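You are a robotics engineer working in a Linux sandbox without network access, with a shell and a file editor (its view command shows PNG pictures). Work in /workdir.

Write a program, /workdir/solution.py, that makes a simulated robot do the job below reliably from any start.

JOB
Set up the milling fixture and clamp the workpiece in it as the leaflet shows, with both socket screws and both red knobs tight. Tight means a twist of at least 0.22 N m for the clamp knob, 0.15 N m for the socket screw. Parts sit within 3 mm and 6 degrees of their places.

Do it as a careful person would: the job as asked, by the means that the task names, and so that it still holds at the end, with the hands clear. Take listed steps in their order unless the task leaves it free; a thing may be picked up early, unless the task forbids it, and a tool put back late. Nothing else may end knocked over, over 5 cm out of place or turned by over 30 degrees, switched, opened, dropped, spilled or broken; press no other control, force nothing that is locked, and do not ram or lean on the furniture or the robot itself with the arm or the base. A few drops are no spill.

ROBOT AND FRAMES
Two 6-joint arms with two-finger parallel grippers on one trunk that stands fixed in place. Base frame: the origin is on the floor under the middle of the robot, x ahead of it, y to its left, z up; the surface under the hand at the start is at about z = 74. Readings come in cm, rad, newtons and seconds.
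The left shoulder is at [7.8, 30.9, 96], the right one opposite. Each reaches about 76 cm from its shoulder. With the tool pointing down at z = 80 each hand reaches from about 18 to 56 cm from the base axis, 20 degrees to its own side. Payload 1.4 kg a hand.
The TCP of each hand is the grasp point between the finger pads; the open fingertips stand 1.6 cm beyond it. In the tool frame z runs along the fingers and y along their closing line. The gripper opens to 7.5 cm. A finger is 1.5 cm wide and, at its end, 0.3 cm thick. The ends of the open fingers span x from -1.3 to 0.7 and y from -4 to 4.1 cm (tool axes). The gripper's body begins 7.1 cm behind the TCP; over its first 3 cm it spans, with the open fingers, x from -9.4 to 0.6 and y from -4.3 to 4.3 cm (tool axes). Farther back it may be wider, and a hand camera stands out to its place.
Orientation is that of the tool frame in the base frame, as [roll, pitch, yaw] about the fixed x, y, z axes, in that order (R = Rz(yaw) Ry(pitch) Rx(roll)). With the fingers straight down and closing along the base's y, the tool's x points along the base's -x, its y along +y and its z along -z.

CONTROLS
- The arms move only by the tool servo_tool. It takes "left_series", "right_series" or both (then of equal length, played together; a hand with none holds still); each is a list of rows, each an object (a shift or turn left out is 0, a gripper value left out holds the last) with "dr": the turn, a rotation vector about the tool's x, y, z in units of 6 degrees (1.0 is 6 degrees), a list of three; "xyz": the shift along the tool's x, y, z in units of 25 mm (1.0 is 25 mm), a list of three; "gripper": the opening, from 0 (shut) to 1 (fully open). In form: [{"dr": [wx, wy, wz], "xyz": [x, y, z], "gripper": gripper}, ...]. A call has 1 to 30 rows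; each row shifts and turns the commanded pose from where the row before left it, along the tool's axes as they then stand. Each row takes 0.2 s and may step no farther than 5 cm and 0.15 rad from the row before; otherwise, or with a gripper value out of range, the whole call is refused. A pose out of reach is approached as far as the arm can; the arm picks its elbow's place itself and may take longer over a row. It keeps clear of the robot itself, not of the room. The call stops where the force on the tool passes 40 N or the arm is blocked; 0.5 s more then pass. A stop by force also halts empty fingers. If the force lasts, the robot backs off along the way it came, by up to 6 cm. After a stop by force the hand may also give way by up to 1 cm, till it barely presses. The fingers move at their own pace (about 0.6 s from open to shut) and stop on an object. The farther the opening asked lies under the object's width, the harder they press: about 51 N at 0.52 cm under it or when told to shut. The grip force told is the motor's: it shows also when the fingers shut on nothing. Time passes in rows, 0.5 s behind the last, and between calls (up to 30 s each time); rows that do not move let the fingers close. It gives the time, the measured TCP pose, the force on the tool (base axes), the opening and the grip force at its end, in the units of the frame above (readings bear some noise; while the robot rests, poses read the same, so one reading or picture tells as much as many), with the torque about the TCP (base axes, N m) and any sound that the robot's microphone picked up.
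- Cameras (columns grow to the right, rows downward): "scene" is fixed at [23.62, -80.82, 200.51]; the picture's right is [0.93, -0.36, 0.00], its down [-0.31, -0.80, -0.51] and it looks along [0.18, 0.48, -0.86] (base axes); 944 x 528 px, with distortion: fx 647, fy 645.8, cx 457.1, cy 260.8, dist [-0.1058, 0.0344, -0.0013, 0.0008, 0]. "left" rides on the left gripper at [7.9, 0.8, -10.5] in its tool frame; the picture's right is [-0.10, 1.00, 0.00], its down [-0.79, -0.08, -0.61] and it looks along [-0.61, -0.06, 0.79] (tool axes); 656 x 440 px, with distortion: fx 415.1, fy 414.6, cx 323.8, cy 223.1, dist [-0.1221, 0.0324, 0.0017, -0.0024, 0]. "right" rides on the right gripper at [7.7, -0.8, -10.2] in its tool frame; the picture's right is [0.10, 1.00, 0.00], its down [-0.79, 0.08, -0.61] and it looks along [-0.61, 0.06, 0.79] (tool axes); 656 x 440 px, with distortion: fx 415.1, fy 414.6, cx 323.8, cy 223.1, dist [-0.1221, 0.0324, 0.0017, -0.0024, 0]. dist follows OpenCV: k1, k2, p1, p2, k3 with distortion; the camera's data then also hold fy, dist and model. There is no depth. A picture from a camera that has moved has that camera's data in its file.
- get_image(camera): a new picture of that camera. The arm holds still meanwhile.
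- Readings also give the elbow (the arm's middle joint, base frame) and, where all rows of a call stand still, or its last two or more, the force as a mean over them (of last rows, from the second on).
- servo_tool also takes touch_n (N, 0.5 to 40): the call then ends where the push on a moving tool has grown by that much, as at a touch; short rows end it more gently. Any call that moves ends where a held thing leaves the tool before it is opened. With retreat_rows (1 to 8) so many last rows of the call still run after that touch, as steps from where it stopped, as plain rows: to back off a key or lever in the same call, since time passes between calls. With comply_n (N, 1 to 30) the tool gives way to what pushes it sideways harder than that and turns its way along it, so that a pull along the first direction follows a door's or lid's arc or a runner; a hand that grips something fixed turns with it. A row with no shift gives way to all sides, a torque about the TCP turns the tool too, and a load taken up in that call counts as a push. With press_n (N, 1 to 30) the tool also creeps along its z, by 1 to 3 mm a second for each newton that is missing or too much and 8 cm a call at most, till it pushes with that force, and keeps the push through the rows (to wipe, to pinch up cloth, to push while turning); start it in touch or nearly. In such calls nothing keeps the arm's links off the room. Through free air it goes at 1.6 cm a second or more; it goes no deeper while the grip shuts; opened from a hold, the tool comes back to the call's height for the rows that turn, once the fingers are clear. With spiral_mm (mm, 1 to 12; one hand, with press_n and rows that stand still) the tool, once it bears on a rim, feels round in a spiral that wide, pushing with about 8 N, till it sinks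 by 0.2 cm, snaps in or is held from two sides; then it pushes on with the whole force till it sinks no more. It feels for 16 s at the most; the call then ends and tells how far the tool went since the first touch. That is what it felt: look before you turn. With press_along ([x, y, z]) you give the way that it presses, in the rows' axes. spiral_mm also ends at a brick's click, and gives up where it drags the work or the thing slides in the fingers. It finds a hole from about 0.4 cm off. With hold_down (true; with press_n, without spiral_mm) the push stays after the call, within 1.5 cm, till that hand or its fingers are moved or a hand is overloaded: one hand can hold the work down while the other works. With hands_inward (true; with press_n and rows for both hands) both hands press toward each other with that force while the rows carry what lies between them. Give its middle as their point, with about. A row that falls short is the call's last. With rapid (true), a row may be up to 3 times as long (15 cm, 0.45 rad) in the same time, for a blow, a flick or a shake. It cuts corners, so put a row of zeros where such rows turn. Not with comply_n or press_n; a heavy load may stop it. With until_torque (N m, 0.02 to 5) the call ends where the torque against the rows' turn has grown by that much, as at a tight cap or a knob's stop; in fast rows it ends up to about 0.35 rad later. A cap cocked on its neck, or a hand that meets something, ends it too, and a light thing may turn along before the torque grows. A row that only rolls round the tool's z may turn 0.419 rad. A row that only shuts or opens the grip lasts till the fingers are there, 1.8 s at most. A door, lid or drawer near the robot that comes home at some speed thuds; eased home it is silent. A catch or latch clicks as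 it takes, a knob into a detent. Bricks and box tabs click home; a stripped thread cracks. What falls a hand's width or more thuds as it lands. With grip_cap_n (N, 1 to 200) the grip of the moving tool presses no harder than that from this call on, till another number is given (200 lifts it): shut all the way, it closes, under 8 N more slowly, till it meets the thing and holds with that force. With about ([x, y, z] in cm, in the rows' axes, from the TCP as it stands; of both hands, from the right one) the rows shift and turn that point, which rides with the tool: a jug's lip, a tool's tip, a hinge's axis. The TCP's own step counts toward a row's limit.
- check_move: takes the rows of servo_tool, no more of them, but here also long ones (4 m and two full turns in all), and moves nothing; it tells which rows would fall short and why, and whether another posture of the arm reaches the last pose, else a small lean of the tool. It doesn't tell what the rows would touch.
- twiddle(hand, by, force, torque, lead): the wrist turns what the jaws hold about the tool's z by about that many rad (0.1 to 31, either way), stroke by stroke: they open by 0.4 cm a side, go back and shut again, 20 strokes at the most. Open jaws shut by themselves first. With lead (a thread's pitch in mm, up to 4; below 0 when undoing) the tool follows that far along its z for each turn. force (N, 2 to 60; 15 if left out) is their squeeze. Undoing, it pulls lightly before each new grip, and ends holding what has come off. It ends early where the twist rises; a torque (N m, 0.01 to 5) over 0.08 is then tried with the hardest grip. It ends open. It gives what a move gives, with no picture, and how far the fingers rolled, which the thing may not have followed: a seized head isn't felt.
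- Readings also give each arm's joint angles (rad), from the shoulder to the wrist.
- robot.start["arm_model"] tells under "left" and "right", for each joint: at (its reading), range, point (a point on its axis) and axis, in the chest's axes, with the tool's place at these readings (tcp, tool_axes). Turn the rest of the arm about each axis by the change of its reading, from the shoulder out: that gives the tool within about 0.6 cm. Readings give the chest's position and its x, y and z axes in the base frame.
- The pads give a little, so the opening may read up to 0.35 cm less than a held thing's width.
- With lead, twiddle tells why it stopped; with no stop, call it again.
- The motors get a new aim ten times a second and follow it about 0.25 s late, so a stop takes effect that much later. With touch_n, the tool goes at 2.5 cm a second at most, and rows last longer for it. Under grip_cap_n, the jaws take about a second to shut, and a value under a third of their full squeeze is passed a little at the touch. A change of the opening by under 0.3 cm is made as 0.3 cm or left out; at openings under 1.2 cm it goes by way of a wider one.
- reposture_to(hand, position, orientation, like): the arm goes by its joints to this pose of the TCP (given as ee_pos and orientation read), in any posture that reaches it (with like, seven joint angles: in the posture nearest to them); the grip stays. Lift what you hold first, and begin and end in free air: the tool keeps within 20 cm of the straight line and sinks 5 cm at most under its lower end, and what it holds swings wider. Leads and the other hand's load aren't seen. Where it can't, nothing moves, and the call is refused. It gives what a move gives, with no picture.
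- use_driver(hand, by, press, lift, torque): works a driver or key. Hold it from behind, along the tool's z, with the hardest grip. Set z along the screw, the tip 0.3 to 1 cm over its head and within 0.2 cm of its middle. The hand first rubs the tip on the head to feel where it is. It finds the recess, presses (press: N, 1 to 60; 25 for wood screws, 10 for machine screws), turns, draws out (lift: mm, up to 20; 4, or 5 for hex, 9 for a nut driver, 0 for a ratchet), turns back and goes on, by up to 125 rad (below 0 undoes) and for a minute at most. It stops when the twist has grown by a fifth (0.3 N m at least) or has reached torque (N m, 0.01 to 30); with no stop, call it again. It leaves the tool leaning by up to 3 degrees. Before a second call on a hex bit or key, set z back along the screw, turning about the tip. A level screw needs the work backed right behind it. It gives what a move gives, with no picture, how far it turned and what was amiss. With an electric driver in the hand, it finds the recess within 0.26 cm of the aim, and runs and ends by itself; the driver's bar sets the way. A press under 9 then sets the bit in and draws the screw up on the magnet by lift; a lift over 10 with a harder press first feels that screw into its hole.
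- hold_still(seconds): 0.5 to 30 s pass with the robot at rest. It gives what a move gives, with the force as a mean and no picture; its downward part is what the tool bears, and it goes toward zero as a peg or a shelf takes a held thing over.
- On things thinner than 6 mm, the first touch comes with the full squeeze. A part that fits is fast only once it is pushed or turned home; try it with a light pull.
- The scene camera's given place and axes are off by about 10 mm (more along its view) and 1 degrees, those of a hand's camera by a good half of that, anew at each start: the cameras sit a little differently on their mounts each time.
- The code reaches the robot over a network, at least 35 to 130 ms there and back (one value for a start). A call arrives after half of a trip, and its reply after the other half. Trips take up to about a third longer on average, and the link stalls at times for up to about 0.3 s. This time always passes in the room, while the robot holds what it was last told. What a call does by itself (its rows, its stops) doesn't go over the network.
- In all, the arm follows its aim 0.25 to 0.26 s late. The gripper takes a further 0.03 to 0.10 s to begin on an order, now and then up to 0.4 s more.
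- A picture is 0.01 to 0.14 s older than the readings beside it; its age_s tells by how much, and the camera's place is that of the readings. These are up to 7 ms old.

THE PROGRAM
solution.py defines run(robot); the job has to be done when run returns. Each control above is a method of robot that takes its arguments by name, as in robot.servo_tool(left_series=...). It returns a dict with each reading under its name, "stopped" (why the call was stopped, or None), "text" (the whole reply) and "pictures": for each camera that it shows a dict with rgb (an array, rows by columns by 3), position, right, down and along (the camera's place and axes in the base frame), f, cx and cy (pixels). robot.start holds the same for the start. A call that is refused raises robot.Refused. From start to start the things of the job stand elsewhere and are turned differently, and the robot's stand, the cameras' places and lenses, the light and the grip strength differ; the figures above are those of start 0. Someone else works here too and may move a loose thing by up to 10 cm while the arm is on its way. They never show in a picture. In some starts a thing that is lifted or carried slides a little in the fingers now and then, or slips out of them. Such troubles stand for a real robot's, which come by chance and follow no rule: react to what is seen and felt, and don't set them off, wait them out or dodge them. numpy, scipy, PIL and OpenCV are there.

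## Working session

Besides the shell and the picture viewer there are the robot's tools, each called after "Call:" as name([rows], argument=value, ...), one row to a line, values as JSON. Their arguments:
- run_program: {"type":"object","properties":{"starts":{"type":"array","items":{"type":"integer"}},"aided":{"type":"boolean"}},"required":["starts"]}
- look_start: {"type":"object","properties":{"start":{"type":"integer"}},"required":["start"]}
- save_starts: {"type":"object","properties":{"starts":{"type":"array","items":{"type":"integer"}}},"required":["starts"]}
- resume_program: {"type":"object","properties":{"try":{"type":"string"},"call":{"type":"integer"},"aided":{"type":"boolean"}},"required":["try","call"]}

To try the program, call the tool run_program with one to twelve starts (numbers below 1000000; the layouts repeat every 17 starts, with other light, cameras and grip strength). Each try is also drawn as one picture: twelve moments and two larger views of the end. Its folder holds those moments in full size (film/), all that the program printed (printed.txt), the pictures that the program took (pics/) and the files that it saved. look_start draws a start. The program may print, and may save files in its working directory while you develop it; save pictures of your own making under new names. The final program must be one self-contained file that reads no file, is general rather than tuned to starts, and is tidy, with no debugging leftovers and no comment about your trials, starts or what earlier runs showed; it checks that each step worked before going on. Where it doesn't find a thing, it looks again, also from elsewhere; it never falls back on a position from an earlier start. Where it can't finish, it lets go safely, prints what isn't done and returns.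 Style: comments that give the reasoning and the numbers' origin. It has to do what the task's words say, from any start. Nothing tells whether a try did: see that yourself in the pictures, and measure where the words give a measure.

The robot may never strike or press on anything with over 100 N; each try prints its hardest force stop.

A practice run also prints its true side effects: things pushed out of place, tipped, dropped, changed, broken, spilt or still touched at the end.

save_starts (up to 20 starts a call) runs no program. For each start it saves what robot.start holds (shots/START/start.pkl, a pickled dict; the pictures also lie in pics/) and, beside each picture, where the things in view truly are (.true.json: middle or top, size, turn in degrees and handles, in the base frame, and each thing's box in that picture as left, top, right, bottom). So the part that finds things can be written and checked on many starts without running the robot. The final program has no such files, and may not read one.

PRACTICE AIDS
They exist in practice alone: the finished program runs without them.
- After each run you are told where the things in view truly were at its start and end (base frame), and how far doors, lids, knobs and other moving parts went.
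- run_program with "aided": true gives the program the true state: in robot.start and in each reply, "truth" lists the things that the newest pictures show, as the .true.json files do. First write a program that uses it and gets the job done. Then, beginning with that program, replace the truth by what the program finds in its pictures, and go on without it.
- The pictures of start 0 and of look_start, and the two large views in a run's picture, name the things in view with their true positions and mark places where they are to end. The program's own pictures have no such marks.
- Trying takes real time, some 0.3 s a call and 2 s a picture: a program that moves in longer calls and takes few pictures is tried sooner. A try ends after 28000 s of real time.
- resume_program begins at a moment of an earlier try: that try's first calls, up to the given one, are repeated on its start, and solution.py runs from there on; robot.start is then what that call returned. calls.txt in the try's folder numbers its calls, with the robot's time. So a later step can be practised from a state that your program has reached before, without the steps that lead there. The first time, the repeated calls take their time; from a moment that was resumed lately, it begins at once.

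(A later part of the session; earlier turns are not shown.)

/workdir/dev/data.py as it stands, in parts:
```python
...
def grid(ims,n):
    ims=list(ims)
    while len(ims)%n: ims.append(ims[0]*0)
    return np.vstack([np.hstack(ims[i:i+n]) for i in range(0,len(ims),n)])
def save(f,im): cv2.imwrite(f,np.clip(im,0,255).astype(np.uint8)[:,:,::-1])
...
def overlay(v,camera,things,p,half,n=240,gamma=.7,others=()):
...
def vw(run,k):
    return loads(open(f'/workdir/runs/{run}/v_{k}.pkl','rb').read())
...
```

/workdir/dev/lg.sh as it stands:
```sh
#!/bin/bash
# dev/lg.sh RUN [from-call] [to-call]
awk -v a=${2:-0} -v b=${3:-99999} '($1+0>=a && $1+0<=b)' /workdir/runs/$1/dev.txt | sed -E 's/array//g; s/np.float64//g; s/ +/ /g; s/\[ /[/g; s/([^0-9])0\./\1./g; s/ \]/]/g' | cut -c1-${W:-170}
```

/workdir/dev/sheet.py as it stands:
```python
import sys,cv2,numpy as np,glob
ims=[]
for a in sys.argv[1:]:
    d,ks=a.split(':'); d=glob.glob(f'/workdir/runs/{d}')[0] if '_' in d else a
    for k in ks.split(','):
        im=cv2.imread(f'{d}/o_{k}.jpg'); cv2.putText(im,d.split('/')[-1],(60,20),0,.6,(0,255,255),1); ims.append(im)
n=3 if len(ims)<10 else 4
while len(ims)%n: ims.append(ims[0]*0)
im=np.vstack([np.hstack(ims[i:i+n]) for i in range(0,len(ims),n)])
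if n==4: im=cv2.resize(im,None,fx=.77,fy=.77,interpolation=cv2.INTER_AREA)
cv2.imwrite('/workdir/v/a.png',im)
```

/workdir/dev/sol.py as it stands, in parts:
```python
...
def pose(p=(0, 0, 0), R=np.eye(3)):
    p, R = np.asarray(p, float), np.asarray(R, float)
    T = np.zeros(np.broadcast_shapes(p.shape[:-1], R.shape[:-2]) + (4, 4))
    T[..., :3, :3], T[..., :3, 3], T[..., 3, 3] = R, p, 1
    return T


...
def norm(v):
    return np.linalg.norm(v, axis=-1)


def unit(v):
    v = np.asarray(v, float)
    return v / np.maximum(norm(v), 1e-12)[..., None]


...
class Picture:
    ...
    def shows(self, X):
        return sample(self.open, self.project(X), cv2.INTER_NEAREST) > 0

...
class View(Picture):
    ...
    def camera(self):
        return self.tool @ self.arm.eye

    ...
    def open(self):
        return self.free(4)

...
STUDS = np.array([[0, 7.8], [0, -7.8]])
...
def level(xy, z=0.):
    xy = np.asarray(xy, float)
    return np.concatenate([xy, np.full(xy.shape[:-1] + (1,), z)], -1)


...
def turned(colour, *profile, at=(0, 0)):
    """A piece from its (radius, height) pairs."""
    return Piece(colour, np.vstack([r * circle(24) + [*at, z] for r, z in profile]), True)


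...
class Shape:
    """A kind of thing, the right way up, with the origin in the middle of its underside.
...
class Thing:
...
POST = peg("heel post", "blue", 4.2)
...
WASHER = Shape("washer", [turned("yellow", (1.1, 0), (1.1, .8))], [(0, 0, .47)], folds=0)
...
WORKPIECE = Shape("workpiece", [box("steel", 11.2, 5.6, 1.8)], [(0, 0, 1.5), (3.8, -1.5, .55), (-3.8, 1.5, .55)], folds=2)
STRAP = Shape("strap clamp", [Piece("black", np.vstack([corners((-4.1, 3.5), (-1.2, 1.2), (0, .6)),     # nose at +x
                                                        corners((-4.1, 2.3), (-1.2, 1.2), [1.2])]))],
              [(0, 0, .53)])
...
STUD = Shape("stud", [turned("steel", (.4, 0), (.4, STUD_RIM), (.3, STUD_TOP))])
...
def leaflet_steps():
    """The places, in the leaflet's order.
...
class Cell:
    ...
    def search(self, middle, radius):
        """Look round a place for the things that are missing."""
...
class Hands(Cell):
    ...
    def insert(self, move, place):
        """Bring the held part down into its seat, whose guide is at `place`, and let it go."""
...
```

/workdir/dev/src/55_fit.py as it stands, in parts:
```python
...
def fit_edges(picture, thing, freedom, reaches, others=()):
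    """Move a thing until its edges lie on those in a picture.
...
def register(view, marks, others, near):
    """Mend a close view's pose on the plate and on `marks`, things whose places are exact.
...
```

```bash
cd /workdir && W=140 dev/lg.sh 035_start20 1490 1690 | grep -v -E "^ *File|\^\^"; python3 dev/sheet.py 035_start29:132,134,135; sed -n '/^def fit_camera/,/^def /p;/^class View/,/^def /p' dev/src/30_view.py dev/src/50_calib.py
```

```text
1495 2415 check .69 [.01 -.01] .00 ERR[.01 -.01 -.] y175 t0 #78
1495 2415 == ck 1495 workpiece
1501 2439 take workpiece left slide 34.2 w0 lean 50 q [.42 .21] off [-.03 -.28 -.19] ERR[.1 .16 -.19] y88 t0 #79
1506 2447 pressed [.06 .01 .09] [-.4 .5 1.2]
1507 2451 slid [-3.75 -6.5 .] [-3.28 -5.17 .14] [3.6 -.8 -1.6] want [21.07 7.39] 27.47
1521 2473 survey piece:.45[22.1 8.2]
1526 2490 take workpiece left slide 29.6 w0 lean 58 q [.44 .44] off [.03 .02 -.02] ERR[-. . -.02] y103 t0 #80
1531 2502 pressed [.25 -.33 -.54] [-5.1 3.2 6.2]
1533 2510 slid [-9.55 9.55 .] [-9.77 10.61 -1.27] [1.4 -.7 -1.5] want [12.88 17.37] -.00
1550 2536 survey piece:.53[16.8 13.7]
1555 2548 take workpiece left slide 23.9 w7.5 lean 62 q [.2 .08] off [-1.03 -2.71 .32] ERR[-.73 -2.56 .32] y102 t0 #81
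1574 2576 survey piece:.55[16.4 13.7]
1579 2589 take workpiece left slide 22.9 w0 lean 55 q [.18 .07] off [-.8 -2.38 .46] ERR[-.92 -2.28 .46] y102 t0 #82
1598 2617 survey 
class View(Picture):
    """A hand camera's picture, freed of distortion, with the arm's state at that time."""

    BORDER = np.array([36, 24])     # room for the corners, which the undistortion draws out

    def __init__(self, arm, shot):
        self.arm, self.links, self.opening = arm, arm.links(), arm.opening
        self.mend = pose(arm.shift)     # what the calibration misses here
        self.focal = np.array([shot["f"], shot["fy"]])
        self.middle = np.array([shot["cx"], shot["cy"]]) + self.BORDER
        self.size = np.array(shot["rgb"].shape[1::-1]) + 2 * self.BORDER
        lens = lambda c: np.array([[shot["f"], 0, c[0]], [0, shot["fy"], c[1]], [0, 0, 1]])
        maps = cv2.initUndistortRectifyMap(lens(self.middle - self.BORDER), np.array(shot["dist"], float),
                                           None, lens(self.middle), tuple(self.size), cv2.CV_32FC1)
        rgb = np.ascontiguousarray(shot["rgb"], np.uint8)
        self.rgb = cv2.remap(rgb, *maps, cv2.INTER_CUBIC, borderMode=cv2.BORDER_REPLICATE)
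        self.inside = cv2.remap(np.ones(rgb.shape[:2], np.uint8), *maps, cv2.INTER_NEAREST) > 0

    @property
    def tool(self):
        return self.mend @ self.arm.stand @ self.arm.chain.tool(self.arm.true(self.links))

    @property
    def camera(self):
        return self.tool @ self.arm.eye

    def free(self, grow):
        """The pixels that the hand itself doesn't cover."""
        return self.inside & (self.paint([apply(inv(self.arm.eye), X) for X in hand_outline(self.opening)], grow) == 0)

    def open(self):
        return self.free(4)

    def image(self):
        return cv2.GaussianBlur(self.rgb.astype(np.float32) ** GAMMA, (0, 0), .7) ** (1 / GAMMA)


class Patch(Picture):
    """A view redrawn on the xy plane of a frame, `half` cm to each side, `step` cm a pixel."""

    def __init__(self, view, frame, half, step):
        self.view, self.frame, self.step = view, frame, step
        camera = view.camera
        eye = apply(inv(frame), [camera[:3, 3]])[0]
        self.camera = pose(camera[:3, 3], frame[:3, :3] * [1, -1, -1])
        self.size = 2 * np.ceil(np.broadcast_to(half, 2) / step).astype(int) + 1
        self.focal, self.middle = eye[2] / step, (self.size - 1) / 2 + eye[:2] * [1, -1] / step
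        ends = np.array([[0, 0], [1, 0], [1, 1], [0, 1]], np.float32) * self.size
        seen = self.rays(ends) @ self.camera[:3, :3].T @ camera[:3, :3]
        square = (seen * np.r_[view.focal, 1] + seen[:, 2:] * np.r_[view.middle, 0])
        self.warp = np.linalg.lstsq(np.c_[ends, np.ones(4)], square, rcond=None)[0].T
        self.fine = int(np.clip(step * view.focal[0] / norm(eye) + .5, 1, 5))
        ahead = np.tensordot(self.warp[2, :2], np.meshgrid(*map(np.arange, self.size)), 1) + self.warp[2, 2] > 0
        self.open = (self.redrawn(view.open) > .9) & ahead

    def redrawn(self, image):
        """Drawn finer first and then averaged, so that nothing thin is lost."""
        k = self.fine
        warp = self.warp @ [[1 / k, 0, .5 / k - .5], [0, 1 / k, .5 / k - .5], [0, 0, 1]]
        fine = cv2.warpPerspective(image.astype(np.float32, copy=False), warp, tuple(self.size * k),
                                   flags=cv2.INTER_LINEAR | cv2.WARP_INVERSE_MAP)
        return cv2.resize(fine, tuple(self.size), interpolation=cv2.INTER_AREA)

    def image(self):
        return self.redrawn(self.view.image)

    def place(self, column, row):
        return apply(self.frame, [level((np.array([column, row]) - (self.size - 1) / 2) * [1, -1] * self.step)])[0]


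def sample(image, pixels, method=cv2.INTER_LINEAR):
def fit_camera(view, camera, edges, reaches, doubt):
    """Refine a camera pose, which may be `doubt` cm off, on edges whose places are known.

    Gives the pose, its information matrix, and the number and the share of edges that agree.
    """
    shown = sample(view.free(10), view.pixels(apply(inv(camera), edges[:, :3])), cv2.INTER_NEAREST) > 0
    X, tangent, contrast = np.hsplit(edges[shown], 3)
    if len(X) < 20:
        return camera, np.zeros((6, 6)), 0, 0
    start, prior = camera, np.diag([1., 1, 1, 400, 400, 400]) / doubt ** 2
    for reach in reaches:
        at = view.pixels(apply(inv(camera), X))
        normals = unit(view.pixels(apply(inv(camera), X + .01 * tangent)) - at)[:, ::-1] * [-1, 1]
        offset, height = find_edges(view.image, at, normals, contrast, reach)
        weight = (height > 4) / (1 + (offset * 4 / reach) ** 2)
        J = -edge_rows(view, camera, X, normals, camera[:3, 3])
        information = J.T * weight @ J
        camera = nudged(camera, np.linalg.solve(information + prior,
                                                J.T @ (weight * offset) + prior @ gap(start, camera)))
    good = ((abs(offset) < .6) & (height > 4)).sum()
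    return camera, information, good, good / len(X)


def fingertip_pixels(views):
```

View /workdir/v/a.png

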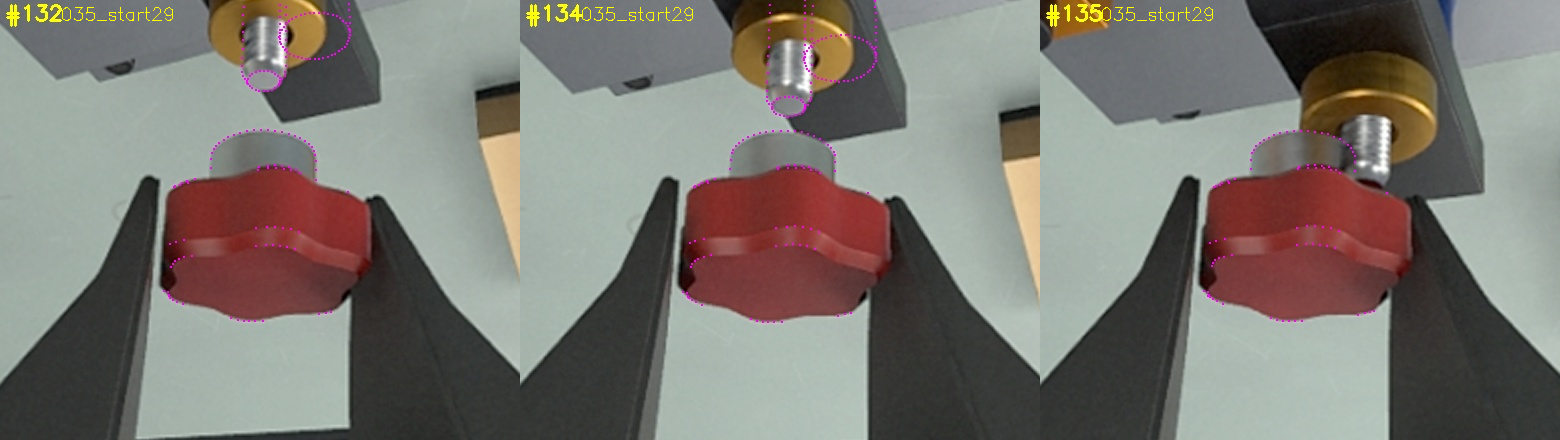

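```bash
cd /workdir && for s in 23 24 27 33 29; do echo "== $s"; awk '/== ck [0-9]+ (washer|clamp knob)/{p=1} /== ck [0-9]+ turn/{p=0} p' runs/035_start$s/dev.txt | grep -E "hand|probe|down|== " | sed -E 's/ +/ /g; s/\[ /[/g; s/([^0-9])0\./\1./g; s/hand [.0-9]+ \[[^]]*\]//; s/ y-?[0-9]+ t[0-9]+//' | cut -d' ' -f4- | grep -v "reg 0 " | cut -c1-90 | paste -sd'|' | sed 's/|== /\n/g' ; done | cut -c1-520
```

```text
== 23
ck 1582 washer|reg 107 .57 [-.09 .05 -.14] at [-.58 -.1 .99] ERR[.02 .11 -.01] #97|reg 96 .53 [-.07 .09 -.16] at [.15 .21 .8 ] ERR[.04 .1 . ] #98|[.07 .04 -.96] [.2 .6 1.6]|[.06 .04 -.53] [-.7 .9 6.1]|ck 1626 washer|reg 215 .52 [.07 .02 -.01] at [-.4 -.24 .68] ERR[.11 -.03 .08] #102|[.07 -.09 -.72] [.2 .2 2.3]|[.05 -.09 -.29] [1.2 .9 .8]|ck 1665 clamp knob|reg 178 .52 [.05 -.02 .06] at [.17 -.11 2.39] ERR[-.03 . .09] #106|[.05 .02 -.22] [-2.2 2.9 4.2]|[.02 .03 .14] [-2.4 4. 6.2]|ck 1972 clamp knob|reg 180 .56 [.04 
== 24
ck 1378 washer|reg 110 .52 [.09 -.05 -.13] at [-.18 .04 1.24] ERR[.13 .05 -.06] #95|[.03 .05 -.35] [-1. 1.1 2.1]|[.07 .05 -.74] [-2.2 -.8 .7]|[.05 .06 -.05] [.4 .5 .5]|ck 1409 washer|reg 218 .47 [-.09 -.02 -. ] at [-.15 .02 1.29] ERR[-.04 .02 .09] #99|[-.06 -.04 -.49] [.3 .6 1.4]|[-.07 -.01 .24] [-.2 .9 -.1]|ck 1438 clamp knob|reg 75 .46 [.03 -.06 -.02] at [-.07 .03 1.24] ERR[.03 .03 .04] #103|[-.07 .06 -.29] [-3.1 -1.5 4.3]|ck 1619 clamp knob|reg 203 .50 [-.1 .01 .03] at [-. -.04 1.44] ERR[.01 -.03 .04] #107|[.01 
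== 27
ck 1265 washer|reg 87 .51 [-.02 -.05 -.06] at [-.14 -.08 1.01] ERR[.07 .03 .01] #85|[-.02 .02 -.41] [-.1 -.7 1.1]|[-.04 .05 .09] [-.9 . .9]|ck 1295 washer|reg 205 .42 [-.03 -.07 -.07] at [-.27 -.05 1.24] ERR[.05 -.04 -.06] #89|[.07 -.01 -.61] [-.4 -.7 .5]|[.13 .02 -.04] [1.2 -.6 .5]|ck 1323 clamp knob|reg 66 .46 [.03 -.1 -.05] at [-.13 .01 .96] ERR[-.02 .01 .06] #93|[-.01 .02 -.24] [-3.6 -1.1 3.2]|ck 1613 clamp knob|reg 174 .42 [-. -.08 -.13] at [-.3 -.06 1.14] ERR[.02 -.06 .04] #97|[.03 -.1 -.31] [-.6 -1. 3.7]
== 33
ck 1003 washer|reg 249 .56 [-.12 .07 -.05] at [-.19 .28 1.31] ERR[.02 -.03 .01] #69|[-.01 -.07 -.3 ] [-.5 .7 2.6]|[.06 -.07 -.69] [.3 .4 .5]|[.02 -.03 .05] [-.7 -.8 1.4]|ck 1050 washer|reg 68 .52 [.04 .06 .06] at [.07 -.11 2.3 ] ERR[.17 -.11 .2 ] #74|[.1 -.08 -.41] [-.8 -.5 -.1]|[.18 -.13 .08] [-.3 .2 .9]|ck 1110 clamp knob|reg 43 .36 [-.05 .05 .2 ] at [.06 -.05 1.87] ERR[.06 .03 .27] #78|[.05 .06 -.07] [-2.9 -2.3 3.3]|[.03 .09 -.07] [-3.5 -2.3 4.2]|reg 67 .52 [-.12 .01 .01] at [-.18 -.09 .6 ] ERR[.02 . .1 ] #79|[-
== 29
ck 2048 washer|reg 101 .52 [. -.03 -.03] at [-.23 -. 1.16] ERR[.08 .1 .06] #123|[-.02 -.02 -.07] [-.7 -.1 1.4]|[.08 .09 -.67] [.8 .6 .6]|[.03 .1 .02] [-.1 .7 .1]|ck 2082 washer|reg 209 .48 [-.1 -.14 .02] at [-.22 -.22 1.42] ERR[-.02 -.02 .12] #128|[-.05 -.01 -.64] [.1 -.5 .3]|[-.07 -.03 -.1 ] [. .6 .9]|ck 2250 clamp knob|reg 55 .52 [.03 -.03 .13] at [-.08 -.18 1.98] ERR[.03 .02 .28] #132|[.16 .03 -.05] [-2.1 -1.1 2.3]|[.14 .11 -.08] [-3.5 -3.2 2.6]|reg 53 .49 [-.05 -.07 .24] at [.05 .08 1.38] ERR[.05 -.02 .28] #133
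```

```bash
cd /workdir && sed -n '/^def fit_edges/,/^def /p' dev/src/55_fit.py | head -30; cat > dev/t22.py <<'E'
import sys; sys.path.insert(0,'dev')
from data import *
import re
ims=[]
for run in ('035_start23','035_start24','035_start27','035_start29','035_start33'):
    for l in open(f'runs/{run}/dev.txt'):
        m=re.search(r'hand .* reg (\d+) .*#(\d+)',l)
        if not m or int(m[1])<150: continue
        v,things=vw(run,m[2])
        if things[0].shape not in (WASHER,STRAP,WORKPIECE,POST): continue
        marks=[t for t in things[1:] if t.shape is not STUD]
        g=register(v,marks,[things[0]]+[t for t in things if t.shape is STUD]+([Thing(STRAP,s.T) for st in leaflet_steps() for s in st if s.shape is STRAP] if things[0].shape is WASHER else []),things[0].middle*[1,1,0])
        for st in STUDS:
            top=level(st,6.3)
            if v.shows(top[None])[0] and g[0]>120 and norm(v.camera[:3,3]-top)<20:
                t=Thing(Shape('s',[turned('steel',(.4,5.5),(.4,6.1),(.3,6.3))]),pose(level(st)))
                sh=fit_edges(v,t,np.diag([.02,.02,.3,0,0,0])[:,:3],(5,4,4,3,3,2,2),[things[0]])
                el=np.degrees(np.arcsin(unit(v.camera[:3,3]-top)[2]))
                print(run,m[2],g[0],'el %.0f dz %.2f share %.2f'%(el,t.T[2,3],sh)); 
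                if len(ims)<8: ims.append(overlay(v,v.camera,[Thing(STUD,pose(level(st)))],top,1.2))
save('v/a.png',grid(ims,4))
E
python3 dev/t22.py
```

```text
def fit_edges(picture, thing, freedom, reaches, others=()):
    """Move a thing until its edges lie on those in a picture.

    The columns of `freedom` (6 x n) are the nudges about its middle that it is likely to need.
    Gives the share of its edges that agree.
    """
    start, pivot, amounts = thing.T, thing.middle, np.zeros(freedom.shape[1])
    camera = picture.camera
    for reach in reaches:
        X, at, normals, length = shown_edges(picture, thing, others)
        if len(X) < 8:
            return 0
        offset, height = find_edges(picture.image, at, normals, np.zeros((len(X), 3)), reach)
        weight = np.minimum(length / 6, 1) * np.clip(height / 10 - .4, 0, 1) / (1 + (offset * 2 / reach) ** 2) ** 2 * 9 / reach ** 2
        J = edge_rows(picture, camera, X, normals, thing.middle) @ freedom
        amounts = amounts + np.linalg.solve(J.T * weight @ J + np.eye(len(amounts)), J.T @ (weight * offset) - amounts)
        nudge = freedom @ amounts
        thing.T = shifted(about(pivot, rot(nudge[3:])) @ start, nudge[:3])
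    return length @ ((abs(offset) < .9) & (height > 7)) / length.sum()


def refine(view, thing, freedom, others=()):
035_start23 71 135 el 54 dz -0.26 share 0.37
035_start23 72 144 el 55 dz -0.18 share 0.82
035_start23 73 138 el 53 dz -0.15 share 0.74
035_start23 74 143 el 53 dz -0.12 share 0.82
035_start23 78 160 el 20 dz -0.00 share 0.32
035_start23 79 167 el 15 dz 0.04 share 0.51
035_start23 83 215 el 29 dz 0.00 share 0.00
035_start23 84 206 el 28 dz 0.00 share 0.00
035_start23 85 197 el 26 dz 0.00 share 0.00
035_start23 86 189 el 27 dz 0.00 share 0.00
035_start23 102 211 el 36 dz 0.00 share 0.44
035_start24 99 205 el 44 dz -0.10 share 0.41
035_start27 64 144 el 6 dz 0.04 share 0.39
035_start27 69 159 el 20 dz -0.07 share 0.54
035_start27 81 130 el 50 dz 0.00 share 0.00
035_start27 89 202 el 39 dz 0.07 share 0.45
035_start29 128 203 el 34 dz -0.02 share 0.31
035_start33 50 206 el 74 dz -0.34 share 0.74
035_start33 61 213 el 48 dz 0.00 share 0.00
035_start33 65 154 el 42 dz 0.00 share 0.00
035_start33 69 227 el 38 dz -0.04 share 0.40
```

View /workdir/v/a.png

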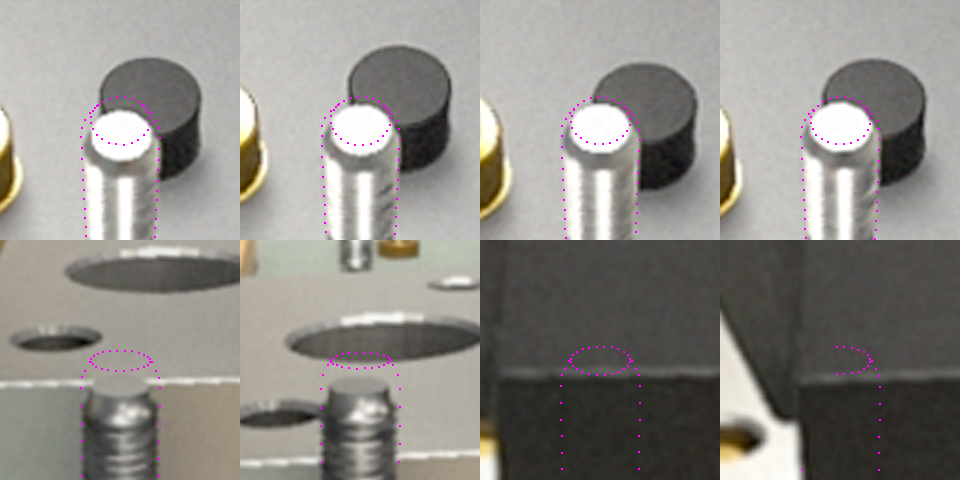

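```bash
cd /workdir && sed -i 's/turned(.steel.,(.4,5.5),(.4,6.1),(.3,6.3))/turned("steel",(.39,5.5),(.39,5.92),(.29,6.05))/; s/if len(ims)<8: ims.append(overlay(v,v.camera,\[Thing(STUD,pose(level(st)))\],top,1.2))/if len(ims)<12 and sh>.3: t.T=pose(level(st)); ims.append(overlay(v,v.camera,[t],top-.3*EZ,.9))/; s/print(run,m\[2\],g\[0\],/sh>.3 and print(/' dev/t22.py && python3 dev/t22.py | paste -sd' '
```

```text
el 54 dz -0.02 share 0.78 el 55 dz 0.07 share 0.70 el 53 dz 0.10 share 0.73 el 53 dz 0.12 share 0.68 el 20 dz -0.02 share 0.55 el 15 dz -0.01 share 0.71 el 36 dz -0.02 share 0.45 el 44 dz -0.09 share 0.59 el 6 dz -0.02 share 0.58 el 20 dz -0.02 share 0.51 el 39 dz 0.01 share 0.40 el 34 dz -0.00 share 0.34 el 74 dz -0.15 share 0.41 el 38 dz -0.05 share 0.66
```

View /workdir/v/a.png

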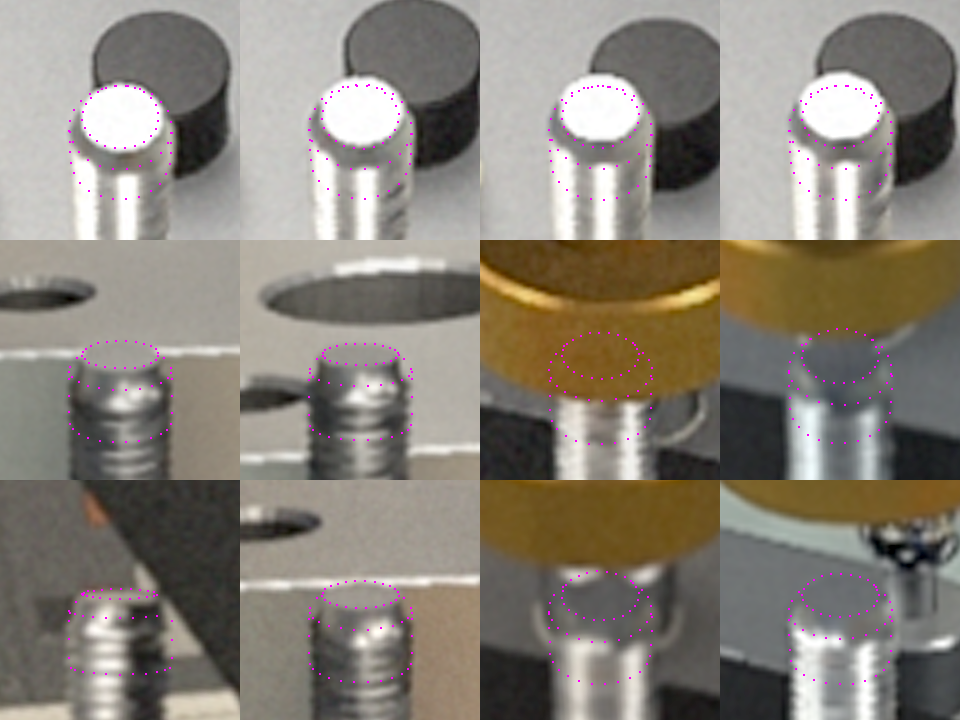

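```bash
cd /workdir && python3 dev/sheet.py 035_start20:79,81,82; cat dev/src/60_find.py | sed -n 1,120p
```

```text
# --------------------------------------------------------------------------- finding things on the table

TABLE_MIDDLE, TABLE_HALF = np.array([8., 0]), np.array([27.5, 65])      # the part of it that the arms reach
EXPECTED = {PLUG_BLOCK: 1, KEY_BLOCK: 1, KEY: 1, KNOB: 2, POST: 2, BLOCK: 1, PIN: 2, WASHER: 2,
            STRAP: 2, BUTTON: 2, SCREW: 2, WORKPIECE: 1, BALL: 1}


def table_colour(views):
    """The commonest colour where the table must be, beside the plate."""
    spots = corners(np.arange(-15, 20, 1.), np.r_[-60:-18, 18:60], [TABLE])
    return np.median(np.vstack([sample(view.image, view.project(spots[view.shows(spots)])) for view in views]), axis=0)


def find_leaflet(views):
    """The leaflet's foot is a straight line with bare table before it and none behind."""
    frame = pose([32, 0, TABLE])
    patches = [Patch(view, frame, (24, 55), .5) for view in views]
    seen = sum(patch.open for patch in patches)
    bare = sum(patch.open & coloured(patch.image, patch.view.arm.table, "table") for patch in patches)
    table = np.where(seen > 0, np.where(bare > .3 * seen, 1, -1), 0).astype(np.float32)
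    behind, before = corners((.5, 2, 4, 6), np.arange(-20, 21), [0]), corners((-.7, -1.5, -3), np.arange(-20, 21), [0])
    beside = corners((0, 1, 2, 3), (-24, -23, -22, 22, 23, 24), [0])
    T = pose(corners(np.arange(16, 44, .5), np.arange(-24, 25, 1.5), [TABLE])[:, None], turn(2, rad(np.arange(-40, 41, 2))))
    value = lambda X: sample(table, (apply(T, X) - frame[:3, 3])[..., :2] * [2, -2] + (patches[0].size - 1) / 2).sum(-1)
    score = value(before) + value(beside) - value(behind)
    return Thing(LEAFLET, T[np.unravel_index(score.argmax(), score.shape)])


def candidates(views, colour, known, middle, half, heights):
    """Places where most views show the colour and no known thing accounts for it; largest first."""
    loose = [(coloured(view.image, view.arm.table, colour) & view.open, view.covered(known, 4) == 0) for view in views]
    loose = [(cv2.dilate(cv2.morphologyEx((mask & clear).view(np.uint8), cv2.MORPH_OPEN, np.ones((3, 3), np.uint8)),
                         np.ones((5, 5), np.uint8)), clear) for mask, clear in loose]
    found = []
    for z in heights:
        votes = voters = 0
        for view, (mask, clear) in zip(views, loose):
            patch = Patch(view, pose(level(middle, z)), half, .25)
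            patch.fine = 1
            weight = patch.open * patch.redrawn(clear) / norm(view.camera[:3, 3] - patch.on_level(
                np.dstack(np.meshgrid(*map(np.arange, patch.size))), z)) ** 2
            votes, voters = votes + weight * patch.redrawn(mask), voters + weight
        _, _, stats, middles = cv2.connectedComponentsWithStats((votes > .6 * voters + 1e-4).view(np.uint8))
        found += [(area / 16, patch.place(*at)) for area, at in zip(stats[1:, 4], middles[1:]) if area > 5]
    kept = []
    for area, place in sorted(found, key=lambda x: -x[0]):
        if all(norm((place - other)[:2]) > 1 + .4 * np.sqrt(size) for size, other in kept):
            kept.append((area, place))
    return kept


def best_views(views, place, radius, known, count=3):
    """The nearest views that show all round a place."""
    X = place + np.vstack([radius * circle(8), radius / 2 * circle(4), [[0, 0, 0], EZ]])
    rated = []
    for view in views:
        eye = view.camera[:3, 3]
        shown = view.shows(X)
        if shown.mean() > .4 and unit(eye - place)[2] > .4:
            for thing in known:
                shown &= ~thing.hides(eye, X) | (thing.distance(X) < 0)
            rated.append((shown.mean() ** 4 / norm(eye - place), view))
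    rated.sort(key=lambda x: -x[0])
    return [view for rating, view in rated[:count] if rating > .3 * rated[0][0]]


def support(place, known):
    """The heights at which something over a place may rest."""
    heights = {TABLE}
    for thing in known:
        for piece in thing.shape.pieces:
            if not piece.turned and thing.T[2, 2] > .99 and thing.shape is not LEAFLET:
                top = thing.T[2, 3] + piece.points[:, 2].max()
                if piece.distance(apply(inv(thing.T), [np.r_[place[:2], top - .1]]))[0] < .9:
                    heights.add(round(top, 1))
    return sorted(heights)


def identify(views, shapes, place, area, known):
    """The best fit of each shape that could be what is seen at a place; the best one first."""
    fits = []
    for shape in shapes:
        own = best_views(views, place, shape.radius * .8, known)
        if own and .025 < area / shape.radius ** 2 < 8:
            heights = [TABLE + .5] if shape is KEY else support(place, known) if shape.radius < 6 else [TABLE]
            poses = [shape.resting(R, level(place[:2], z)) for R in shape.attitudes() for z in heights]
            fits.append(best_match(own, shape, poses, .6 + .5 * shape.radius, known))
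    return sorted(fits, key=lambda fit: -fit[0])


def overlap(a, b):
    """Whether two things would take up much the same room."""
    return (b.distance(apply(a.T, a.shape.skin)) < .15).mean() > .45


def survey(views, known, middle, half, ghosts=()):
    """The things that are still missing, as far as the views show them in a part of the table.

    The large and the bright are taken first, and explain their pixels. `ghosts` are earlier
    finds that a close look didn't bear out; the same one isn't believed a third time.
    """
    missing = {shape: count - sum(thing.shape is shape for thing in known) for shape, count in EXPECTED.items()}
    known, found = list(known), []
    for colour in ("wood", "red", "blue", "yellow", "black", "steel"):
        shapes = [shape for shape in EXPECTED if shape.colour == colour and missing[shape] > 0]
        heights = (TABLE + .6, TABLE + 1.9, TABLE + 3) + (TABLE + 9.6,) * (KEY in shapes)
        for area, place in candidates(views, colour, known, middle, half, heights) if shapes else ():
            if all(thing.distance(place[None])[0] > .2 for _, thing in found):
                fits = identify(views, [shape for shape in shapes if (shape is KEY) == (place[2] > 5)], place, area, known)
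                fits = [(score, thing) for score, thing in fits if score > (.33 if colour == "steel" else .4)
                        and not any(overlap(thing, other) for other in known)
                        and sum(ghost.shape is thing.shape and overlap(thing, ghost) for ghost in ghosts) < 2]
                if fits:
                    found.append(fits[0])
                    known.append(fits[0][1])
    found.sort(key=lambda fit: -fit[0])
    LOG('survey', ' '.join(f'{t.shape.name[-5:]}:{x:.2f}' + (str(t.middle[:2].round(1)) if len(found) < 5 or x < .45 else '') for x, t in found))
    return [thing for shape, count in missing.items() for thing in [thing for _, thing in found if thing.shape is shape][:count]]
```

View /workdir/v/a.png

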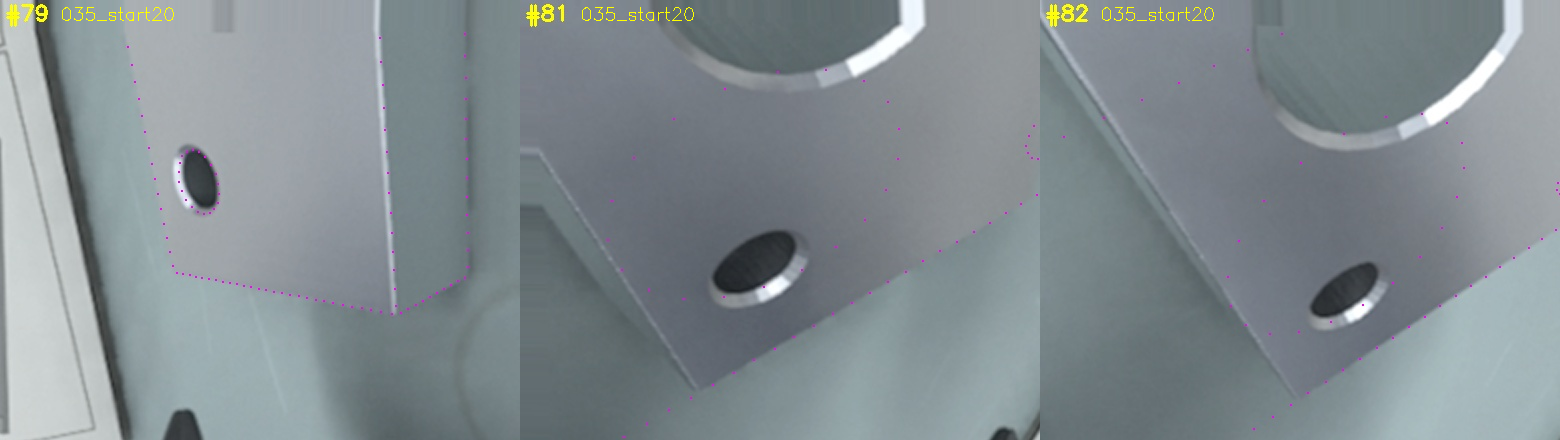

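```bash
cd /workdir && W=125 dev/lg.sh 035_start24 505 900 | grep -v -E "poise" | sed 's/stopped in row [0-9]* (right hand)://' | cut -c1-80 | paste -sd'|' | sed 's/ stroke//g' | fold -w 250; W=135 dev/lg.sh 035_start24 1030 1062; echo; W=135 dev/lg.sh 035_start24 1170 1192; echo;  W=135 dev/lg.sh 035_start24 1225 1275
```

```text
 506 820 .6 o 1.16 [.01 .01]| 518 846 1.0 o 1.20 [. -.02]| 538 881 1.5 o 1.15 [-.01 -.]| 559 916 1.9 o 1.16 [. -.04]| 577 942 STOPPED  the held thing left the tool; the commanded pose is now the me| 592 965 2.3 o 1.18 [.05 .01]| 609 992 STOPPED  the 
held thing left the tool; the commanded pose is now the me| 615 1001 STOPPED  the held thing left the tool; the commanded pose is now the m| 624 1016 2.8 o 1.16 [-.02 -.01]| 637 1042 3.2 o 1.20 [-.01 -.03]| 656 1074 3.6 o 1.16 [.02 .06 .02 -.]| 675 1
107 STOPPED  the held thing left the tool; the commanded pose is now the m| 675 1107 3.9 o .00 [-. .13]| 692 1134 STOPPED  the held thing left the tool; the commanded pose is now the m| 692 1134 4.0 o .00 [.26]| 714 1164 STOPPED  the held thing left 
the tool; the commanded pose is now the m| 714 1164 4.2 o .00 [.27]| 718 1169 == ck 718 turn| 718 1169 sweep socket screw right 174 lean 18| 731 1191 pull .10 [2.2 .4 -9.8]| 733 1195 .2 o 1.16 [.]| 744 1219 .7 o 1.16 [.03 .02]| 761 1250 STOPPED  the 
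force on the tool passed its limit at 40 N (the readings | 761 1250 1.0 o .00 [.02]| 776 1277 1.5 o 1.20 [. .01]| 786 1299 2.0 o 1.17 [. -.03]| 799 1328 2.5 o 1.16 [.03 .02]| 809 1351 3.0 o 1.15 [-.01 -.01]| 823 1378 3.4 o 1.15 [.01 .02 .02]| 836 140
3 3.9 o 1.17 [-.01 .01 .06 .3]| 849 1427 STOPPED  the held thing left the tool; the commanded pose is now the m| 849 1427 4.1 o .00 [.13]| 866 1454 STOPPED  the held thing left the tool; the commanded pose is now the m| 866 1454 4.3 o .00 [.2 .16]| 8
70 1460 == ck 870 shoulder pin| 875 1473 take shoulder pin right cost 2.8 r0 w1.6 lean 30 q [.65 .65 .37] off [| 880 1482 grip miss [-.04 .14 .09] opening 1.44| 885 1492 hand .60 [.01 -.09 1.61] reg 198 .75 [.07 -.09 -.07] at [-.1 -.43 1.16| 892 1500
 hand .58 [.03 -.05 .1] reg 172 .67 [.04 -.05 -.18] at [.28 .21 .84] ER| 894 1504 probe [-.06 .06 -.25] [-.5 -.5 1.7]| 895 1506 probe [-.05 .05 -.41] [.2 -.6 .9]| 896 1508 down [. .05 -.02] [-1.8 -1.2 6.4]| 898 1510 hand .54 [.04 -.03 .91] reg 0 .00 
[.04 -.05 -.18] at ERR[.01 .04 -.11]
1030 1724 hand .46 [-.08 .16 -4.83] reg 0 .00 [-.01 .13 -.12] at ERR[.18 -.11 -.12] y120 t2 #60
1036 1732 check .57 [-.04 .03] .00 ERR[-.04 .03 .] y120 t0 #61
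1036 1732 == ck 1036 tooling ball
1044 1755 take tooling ball right cost 3.1 r0 w1.6 lean 30 q [.5 .5 .3] off [-.16 .24 .17] ERR[-.12 .26 .16] y44 t0 #62
1052 1768 grip miss [.08 .08 .07] opening 1.45
1053 1770 STOPPED stopped in row 8 (right hand): the arm was blocked; the commanded pose is now the measured one
1058 1780 hand .77 [-.16 -.14 -5.65] reg 147 .47 [-.01 -.08 -.06] at [.11 -.16 1.49] ERR[.01 -.01 .07] y-1 t0 #63
1062 1785 poise 4 [-.04 -.03] [. . .2] 1.05

1173 1968 take workpiece right slide 16.5 w0 lean 45 q [.54 .54] off [.04 .52 .1] ERR[.43 .33 .1] y54 t0 #77
1185 1984 pressed [.07 .01 .] [-.8 .3 .6]
1186 1989 slid [-6.72 6.72 .] [-5.5 5.74 .17] [4.6 1.3 .8] want [14.39 28.18] -45.68
1187 1992 STOPPED stopped in row 9 (right hand): the arm was blocked; the commanded pose is now the measured one

1229 2065 grip miss [.3 .08 .14] opening 5.57
1235 2080 hand .70 [-.11 -. .24] reg 112 .47 [-.02 .1 -.16] at [-.81 .61 .08] ERR[. -.12 -.02] y-90 t2 #79
1251 2099 poise 15 [-.04 .35] [-.1 -.6 .3] .18
1252 2101 probe [-.46 .68 .03] [-.8 1.8 3.6]
1253 2104 probe [-.41 .55 .05] [-3. 1.4 6.4]
1257 2110 hand .71 [-.01 -.01 .01] reg 115 .54 [. .12 -.1] at [-.54 .99 .37] ERR[-.04 -.11 -.03] y-89 t0 #80
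1273 2129 TROUBLE the hand doesn't settle over its aim
```

```bash
cd /workdir && wc -l dev/src/* && cat dev/build.sh && cat dev/e12.py && cat dev/rec.py | head -80
```

```text
   111 dev/src/00_head.py
    99 dev/src/10_chain.py
   251 dev/src/20_arm.py
   176 dev/src/30_view.py
   235 dev/src/40_shapes.py
   146 dev/src/50_calib.py
   204 dev/src/55_fit.py
   120 dev/src/60_find.py
    76 dev/src/70_plan.py
   133 dev/src/72_grips.py
   213 dev/src/75_cell.py
   261 dev/src/78_moves.py
   311 dev/src/80_hands.py
   122 dev/src/85_turn.py
   145 dev/src/90_job.py
  2603 total
#!/bin/bash
cd /workdir; cat dev/src/*.py "$@" > solution.py; cat dev/src/*.py dev/rec.py > dev/sol.py; python3 -m py_compile solution.py
def run(robot):
    fresh=robot.start.get('t',1)==0
    if fresh: robot=Rec(robot); c=DEV['cell']=Job(robot)
    else: robot,c=resumed(robot,*eval(open('/workdir/dev/from.txt').read())); c.__dict__.setdefault('slid_from',[])
    def job():
        if fresh: c.look_around()
        c.work(); checkpoint(c,'end'); c.stand_clear(); print('ALL DONE')
    guarded(robot,job)
import pickle, time, os, sys, traceback, io
np.set_printoptions(precision=2, suppress=True, linewidth=200)
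class Rec:
    """dev only: logs replies"""
    def __init__(self, robot, first=0):
        self.r=robot; self.Refused=robot.Refused; self.start=robot.start; self.log=[]; self.last=robot.start; self.first=first; self.pics=0; DEV['robot']=self
    def __getattr__(self, name):
        if name.startswith('__') or name in ('r','log'): raise AttributeError(name)
        def call(**k):
            try: x=getattr(self.r,name)(**k)
            except self.Refused as e:
                self.log.append((name,k,'REFUSED '+str(e))); LOG('REFUSED',name,e); raise
            y={a:b for a,b in x.items() if a!='pictures'}
            y['pictures']={c:{a:b for a,b in p.items() if a!='rgb'} for c,p in (x.get('pictures') or {}).items()}
            self.log.append((name,k,y))
            if 't' in x: self.last=x
            self.reply=x
            if x.get('stopped'): LOG('    STOPPED',x['stopped'])
            return x
        return call
    @property
    def n(self): return self.first+sum(not isinstance(x[2],str) for x in self.log)
    def dump(self):
        pickle.dump((dict(self.start),self.log),open('log.pkl','wb')); open('dev.txt','w').write('\n'.join(DEV['lines'])+'\n')
DEV={'lines':[],'robot':None,'pic':0}
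def _names():
    out={}
    for k,v in globals().items():
        if isinstance(v,Shape) or (isinstance(v,type) and v.__module__==Shape.__module__): out[id(v)]=k
    return out
def dumps(x):
    names=_names(); f=io.BytesIO()
    class P(pickle.Pickler):
        def persistent_id(self,o):
            if isinstance(o,Rec): return 'ROBOT'
            if isinstance(o,View): o.__dict__.pop('image',None); o.__dict__.pop('open',None)
            return names.get(id(o))
    P(f).dump(x); return f.getvalue()
def loads(b,robot=None):
    class U(pickle.Unpickler):
        def persistent_load(self,k): return robot if k=='ROBOT' else globals()[k]
    return U(io.BytesIO(b)).load()
def checkpoint(x,tag=''):
    n=DEV['robot'].n; open(f'ck_{n}.pkl','wb').write(dumps(x)); LOG(f'== ck {n} {tag}')
def LOG(*a,view=None,things=()):
    r=DEV['robot']
    if r is None: return
    line=f"{r.n:4d} {r.last.get('t',0):6.0f} "+' '.join(f'{x:.2f}' if isinstance(x,float) else str(x) for x in a)
    if view is not None:
        DEV['pic']+=1; tr=TRUTH(things[0]) if things else None
        if tr is not None: line+=f" ERR{(things[0].middle-tr[0]).round(2)} y{tr[1]:.0f} t{tr[2]:.0f}"; view.truth=tr
        line+=f" #{DEV['pic']}"
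        im=cv2.resize(view.rgb,None,fx=2,fy=2,interpolation=cv2.INTER_CUBIC); im=(255*(im/255.)**.7).astype(np.uint8)
        for t in things:
            for u,v in shown_edges(view,t)[1]*2+.5: im[max(int(v),0):int(v)+2,max(int(u),0):int(u)+2]=(255,0,255)
        u,v=(view.project([things[0].middle])[0]*2).astype(int) if things else view.size
        u,v=np.clip(u,260,im.shape[1]-260),np.clip(v,220,im.shape[0]-220)
        im=np.ascontiguousarray(im[v-220:v+220,u-260:u+260]); cv2.putText(im,f"#{DEV['pic']}",(5,20),0,.7,(255,255,0),2)
        cv2.imwrite(f"o_{DEV['pic']}.jpg",im[:,:,::-1])
        open(f"v_{DEV['pic']}.pkl",'wb').write(dumps((view,things)))
    DEV['lines'].append(line)
def guarded(robot,f):
    try: f()
    except Exception as e: LOG(traceback.format_exc()[-900:]); print(repr(e))
    finally: robot.dump()
def KEEP(name,x):
    if DEV['robot'] is not None: open(f"{name}_{DEV['robot'].n}.pkl",'wb').write(dumps(x))
def resumed(robot,run,n):
    robot=Rec(robot,n); c=loads(open(f'/workdir/runs/{run}/ck_{n}.pkl','rb').read(),robot); DEV['cell']=c; return robot,c
ORIGIN={0:(47,-5),1:(47,5),2:(42,-15),3:(52,-10),4:(42,-10),5:(42,-5),6:(52,-5),7:(47,-10),8:(47,-15),9:(52,0),10:(47,-5),11:(47,5),12:(52,-10),14:(52,-10),13:(42,-5),15:(42,0),16:(47,0)}
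def TRUTH(thing):
    """true middle (plate frame), yaw, tilt of the nearest thing of that kind"""
    r=DEV['robot']; t=r.reply.get('truth') if r and hasattr(r,'log') and r.log else None
    if not t: return None
    t=t['things'] if isinstance(t,dict) else t
    c=DEV.get('cell'); o=-c.arms[0].stand[:3,:3].T@c.arms[0].stand[:3,3]
    o=min((np.r_[x-.3,y,76] for x,y in ORIGIN.values()),key=lambda p:norm(p-o))
    own=[(np.array(x['centre'])-o,x['yaw'],x['tilt']) for x in t if x['name'].split()[-1]==thing.shape.name.split()[-1] and ('block' not in x['name'] or x['name']==thing.shape.name)]
    return min(own,key=lambda x:norm(x[0]-thing.middle)) if own else None
def auto(robot,*options):
```

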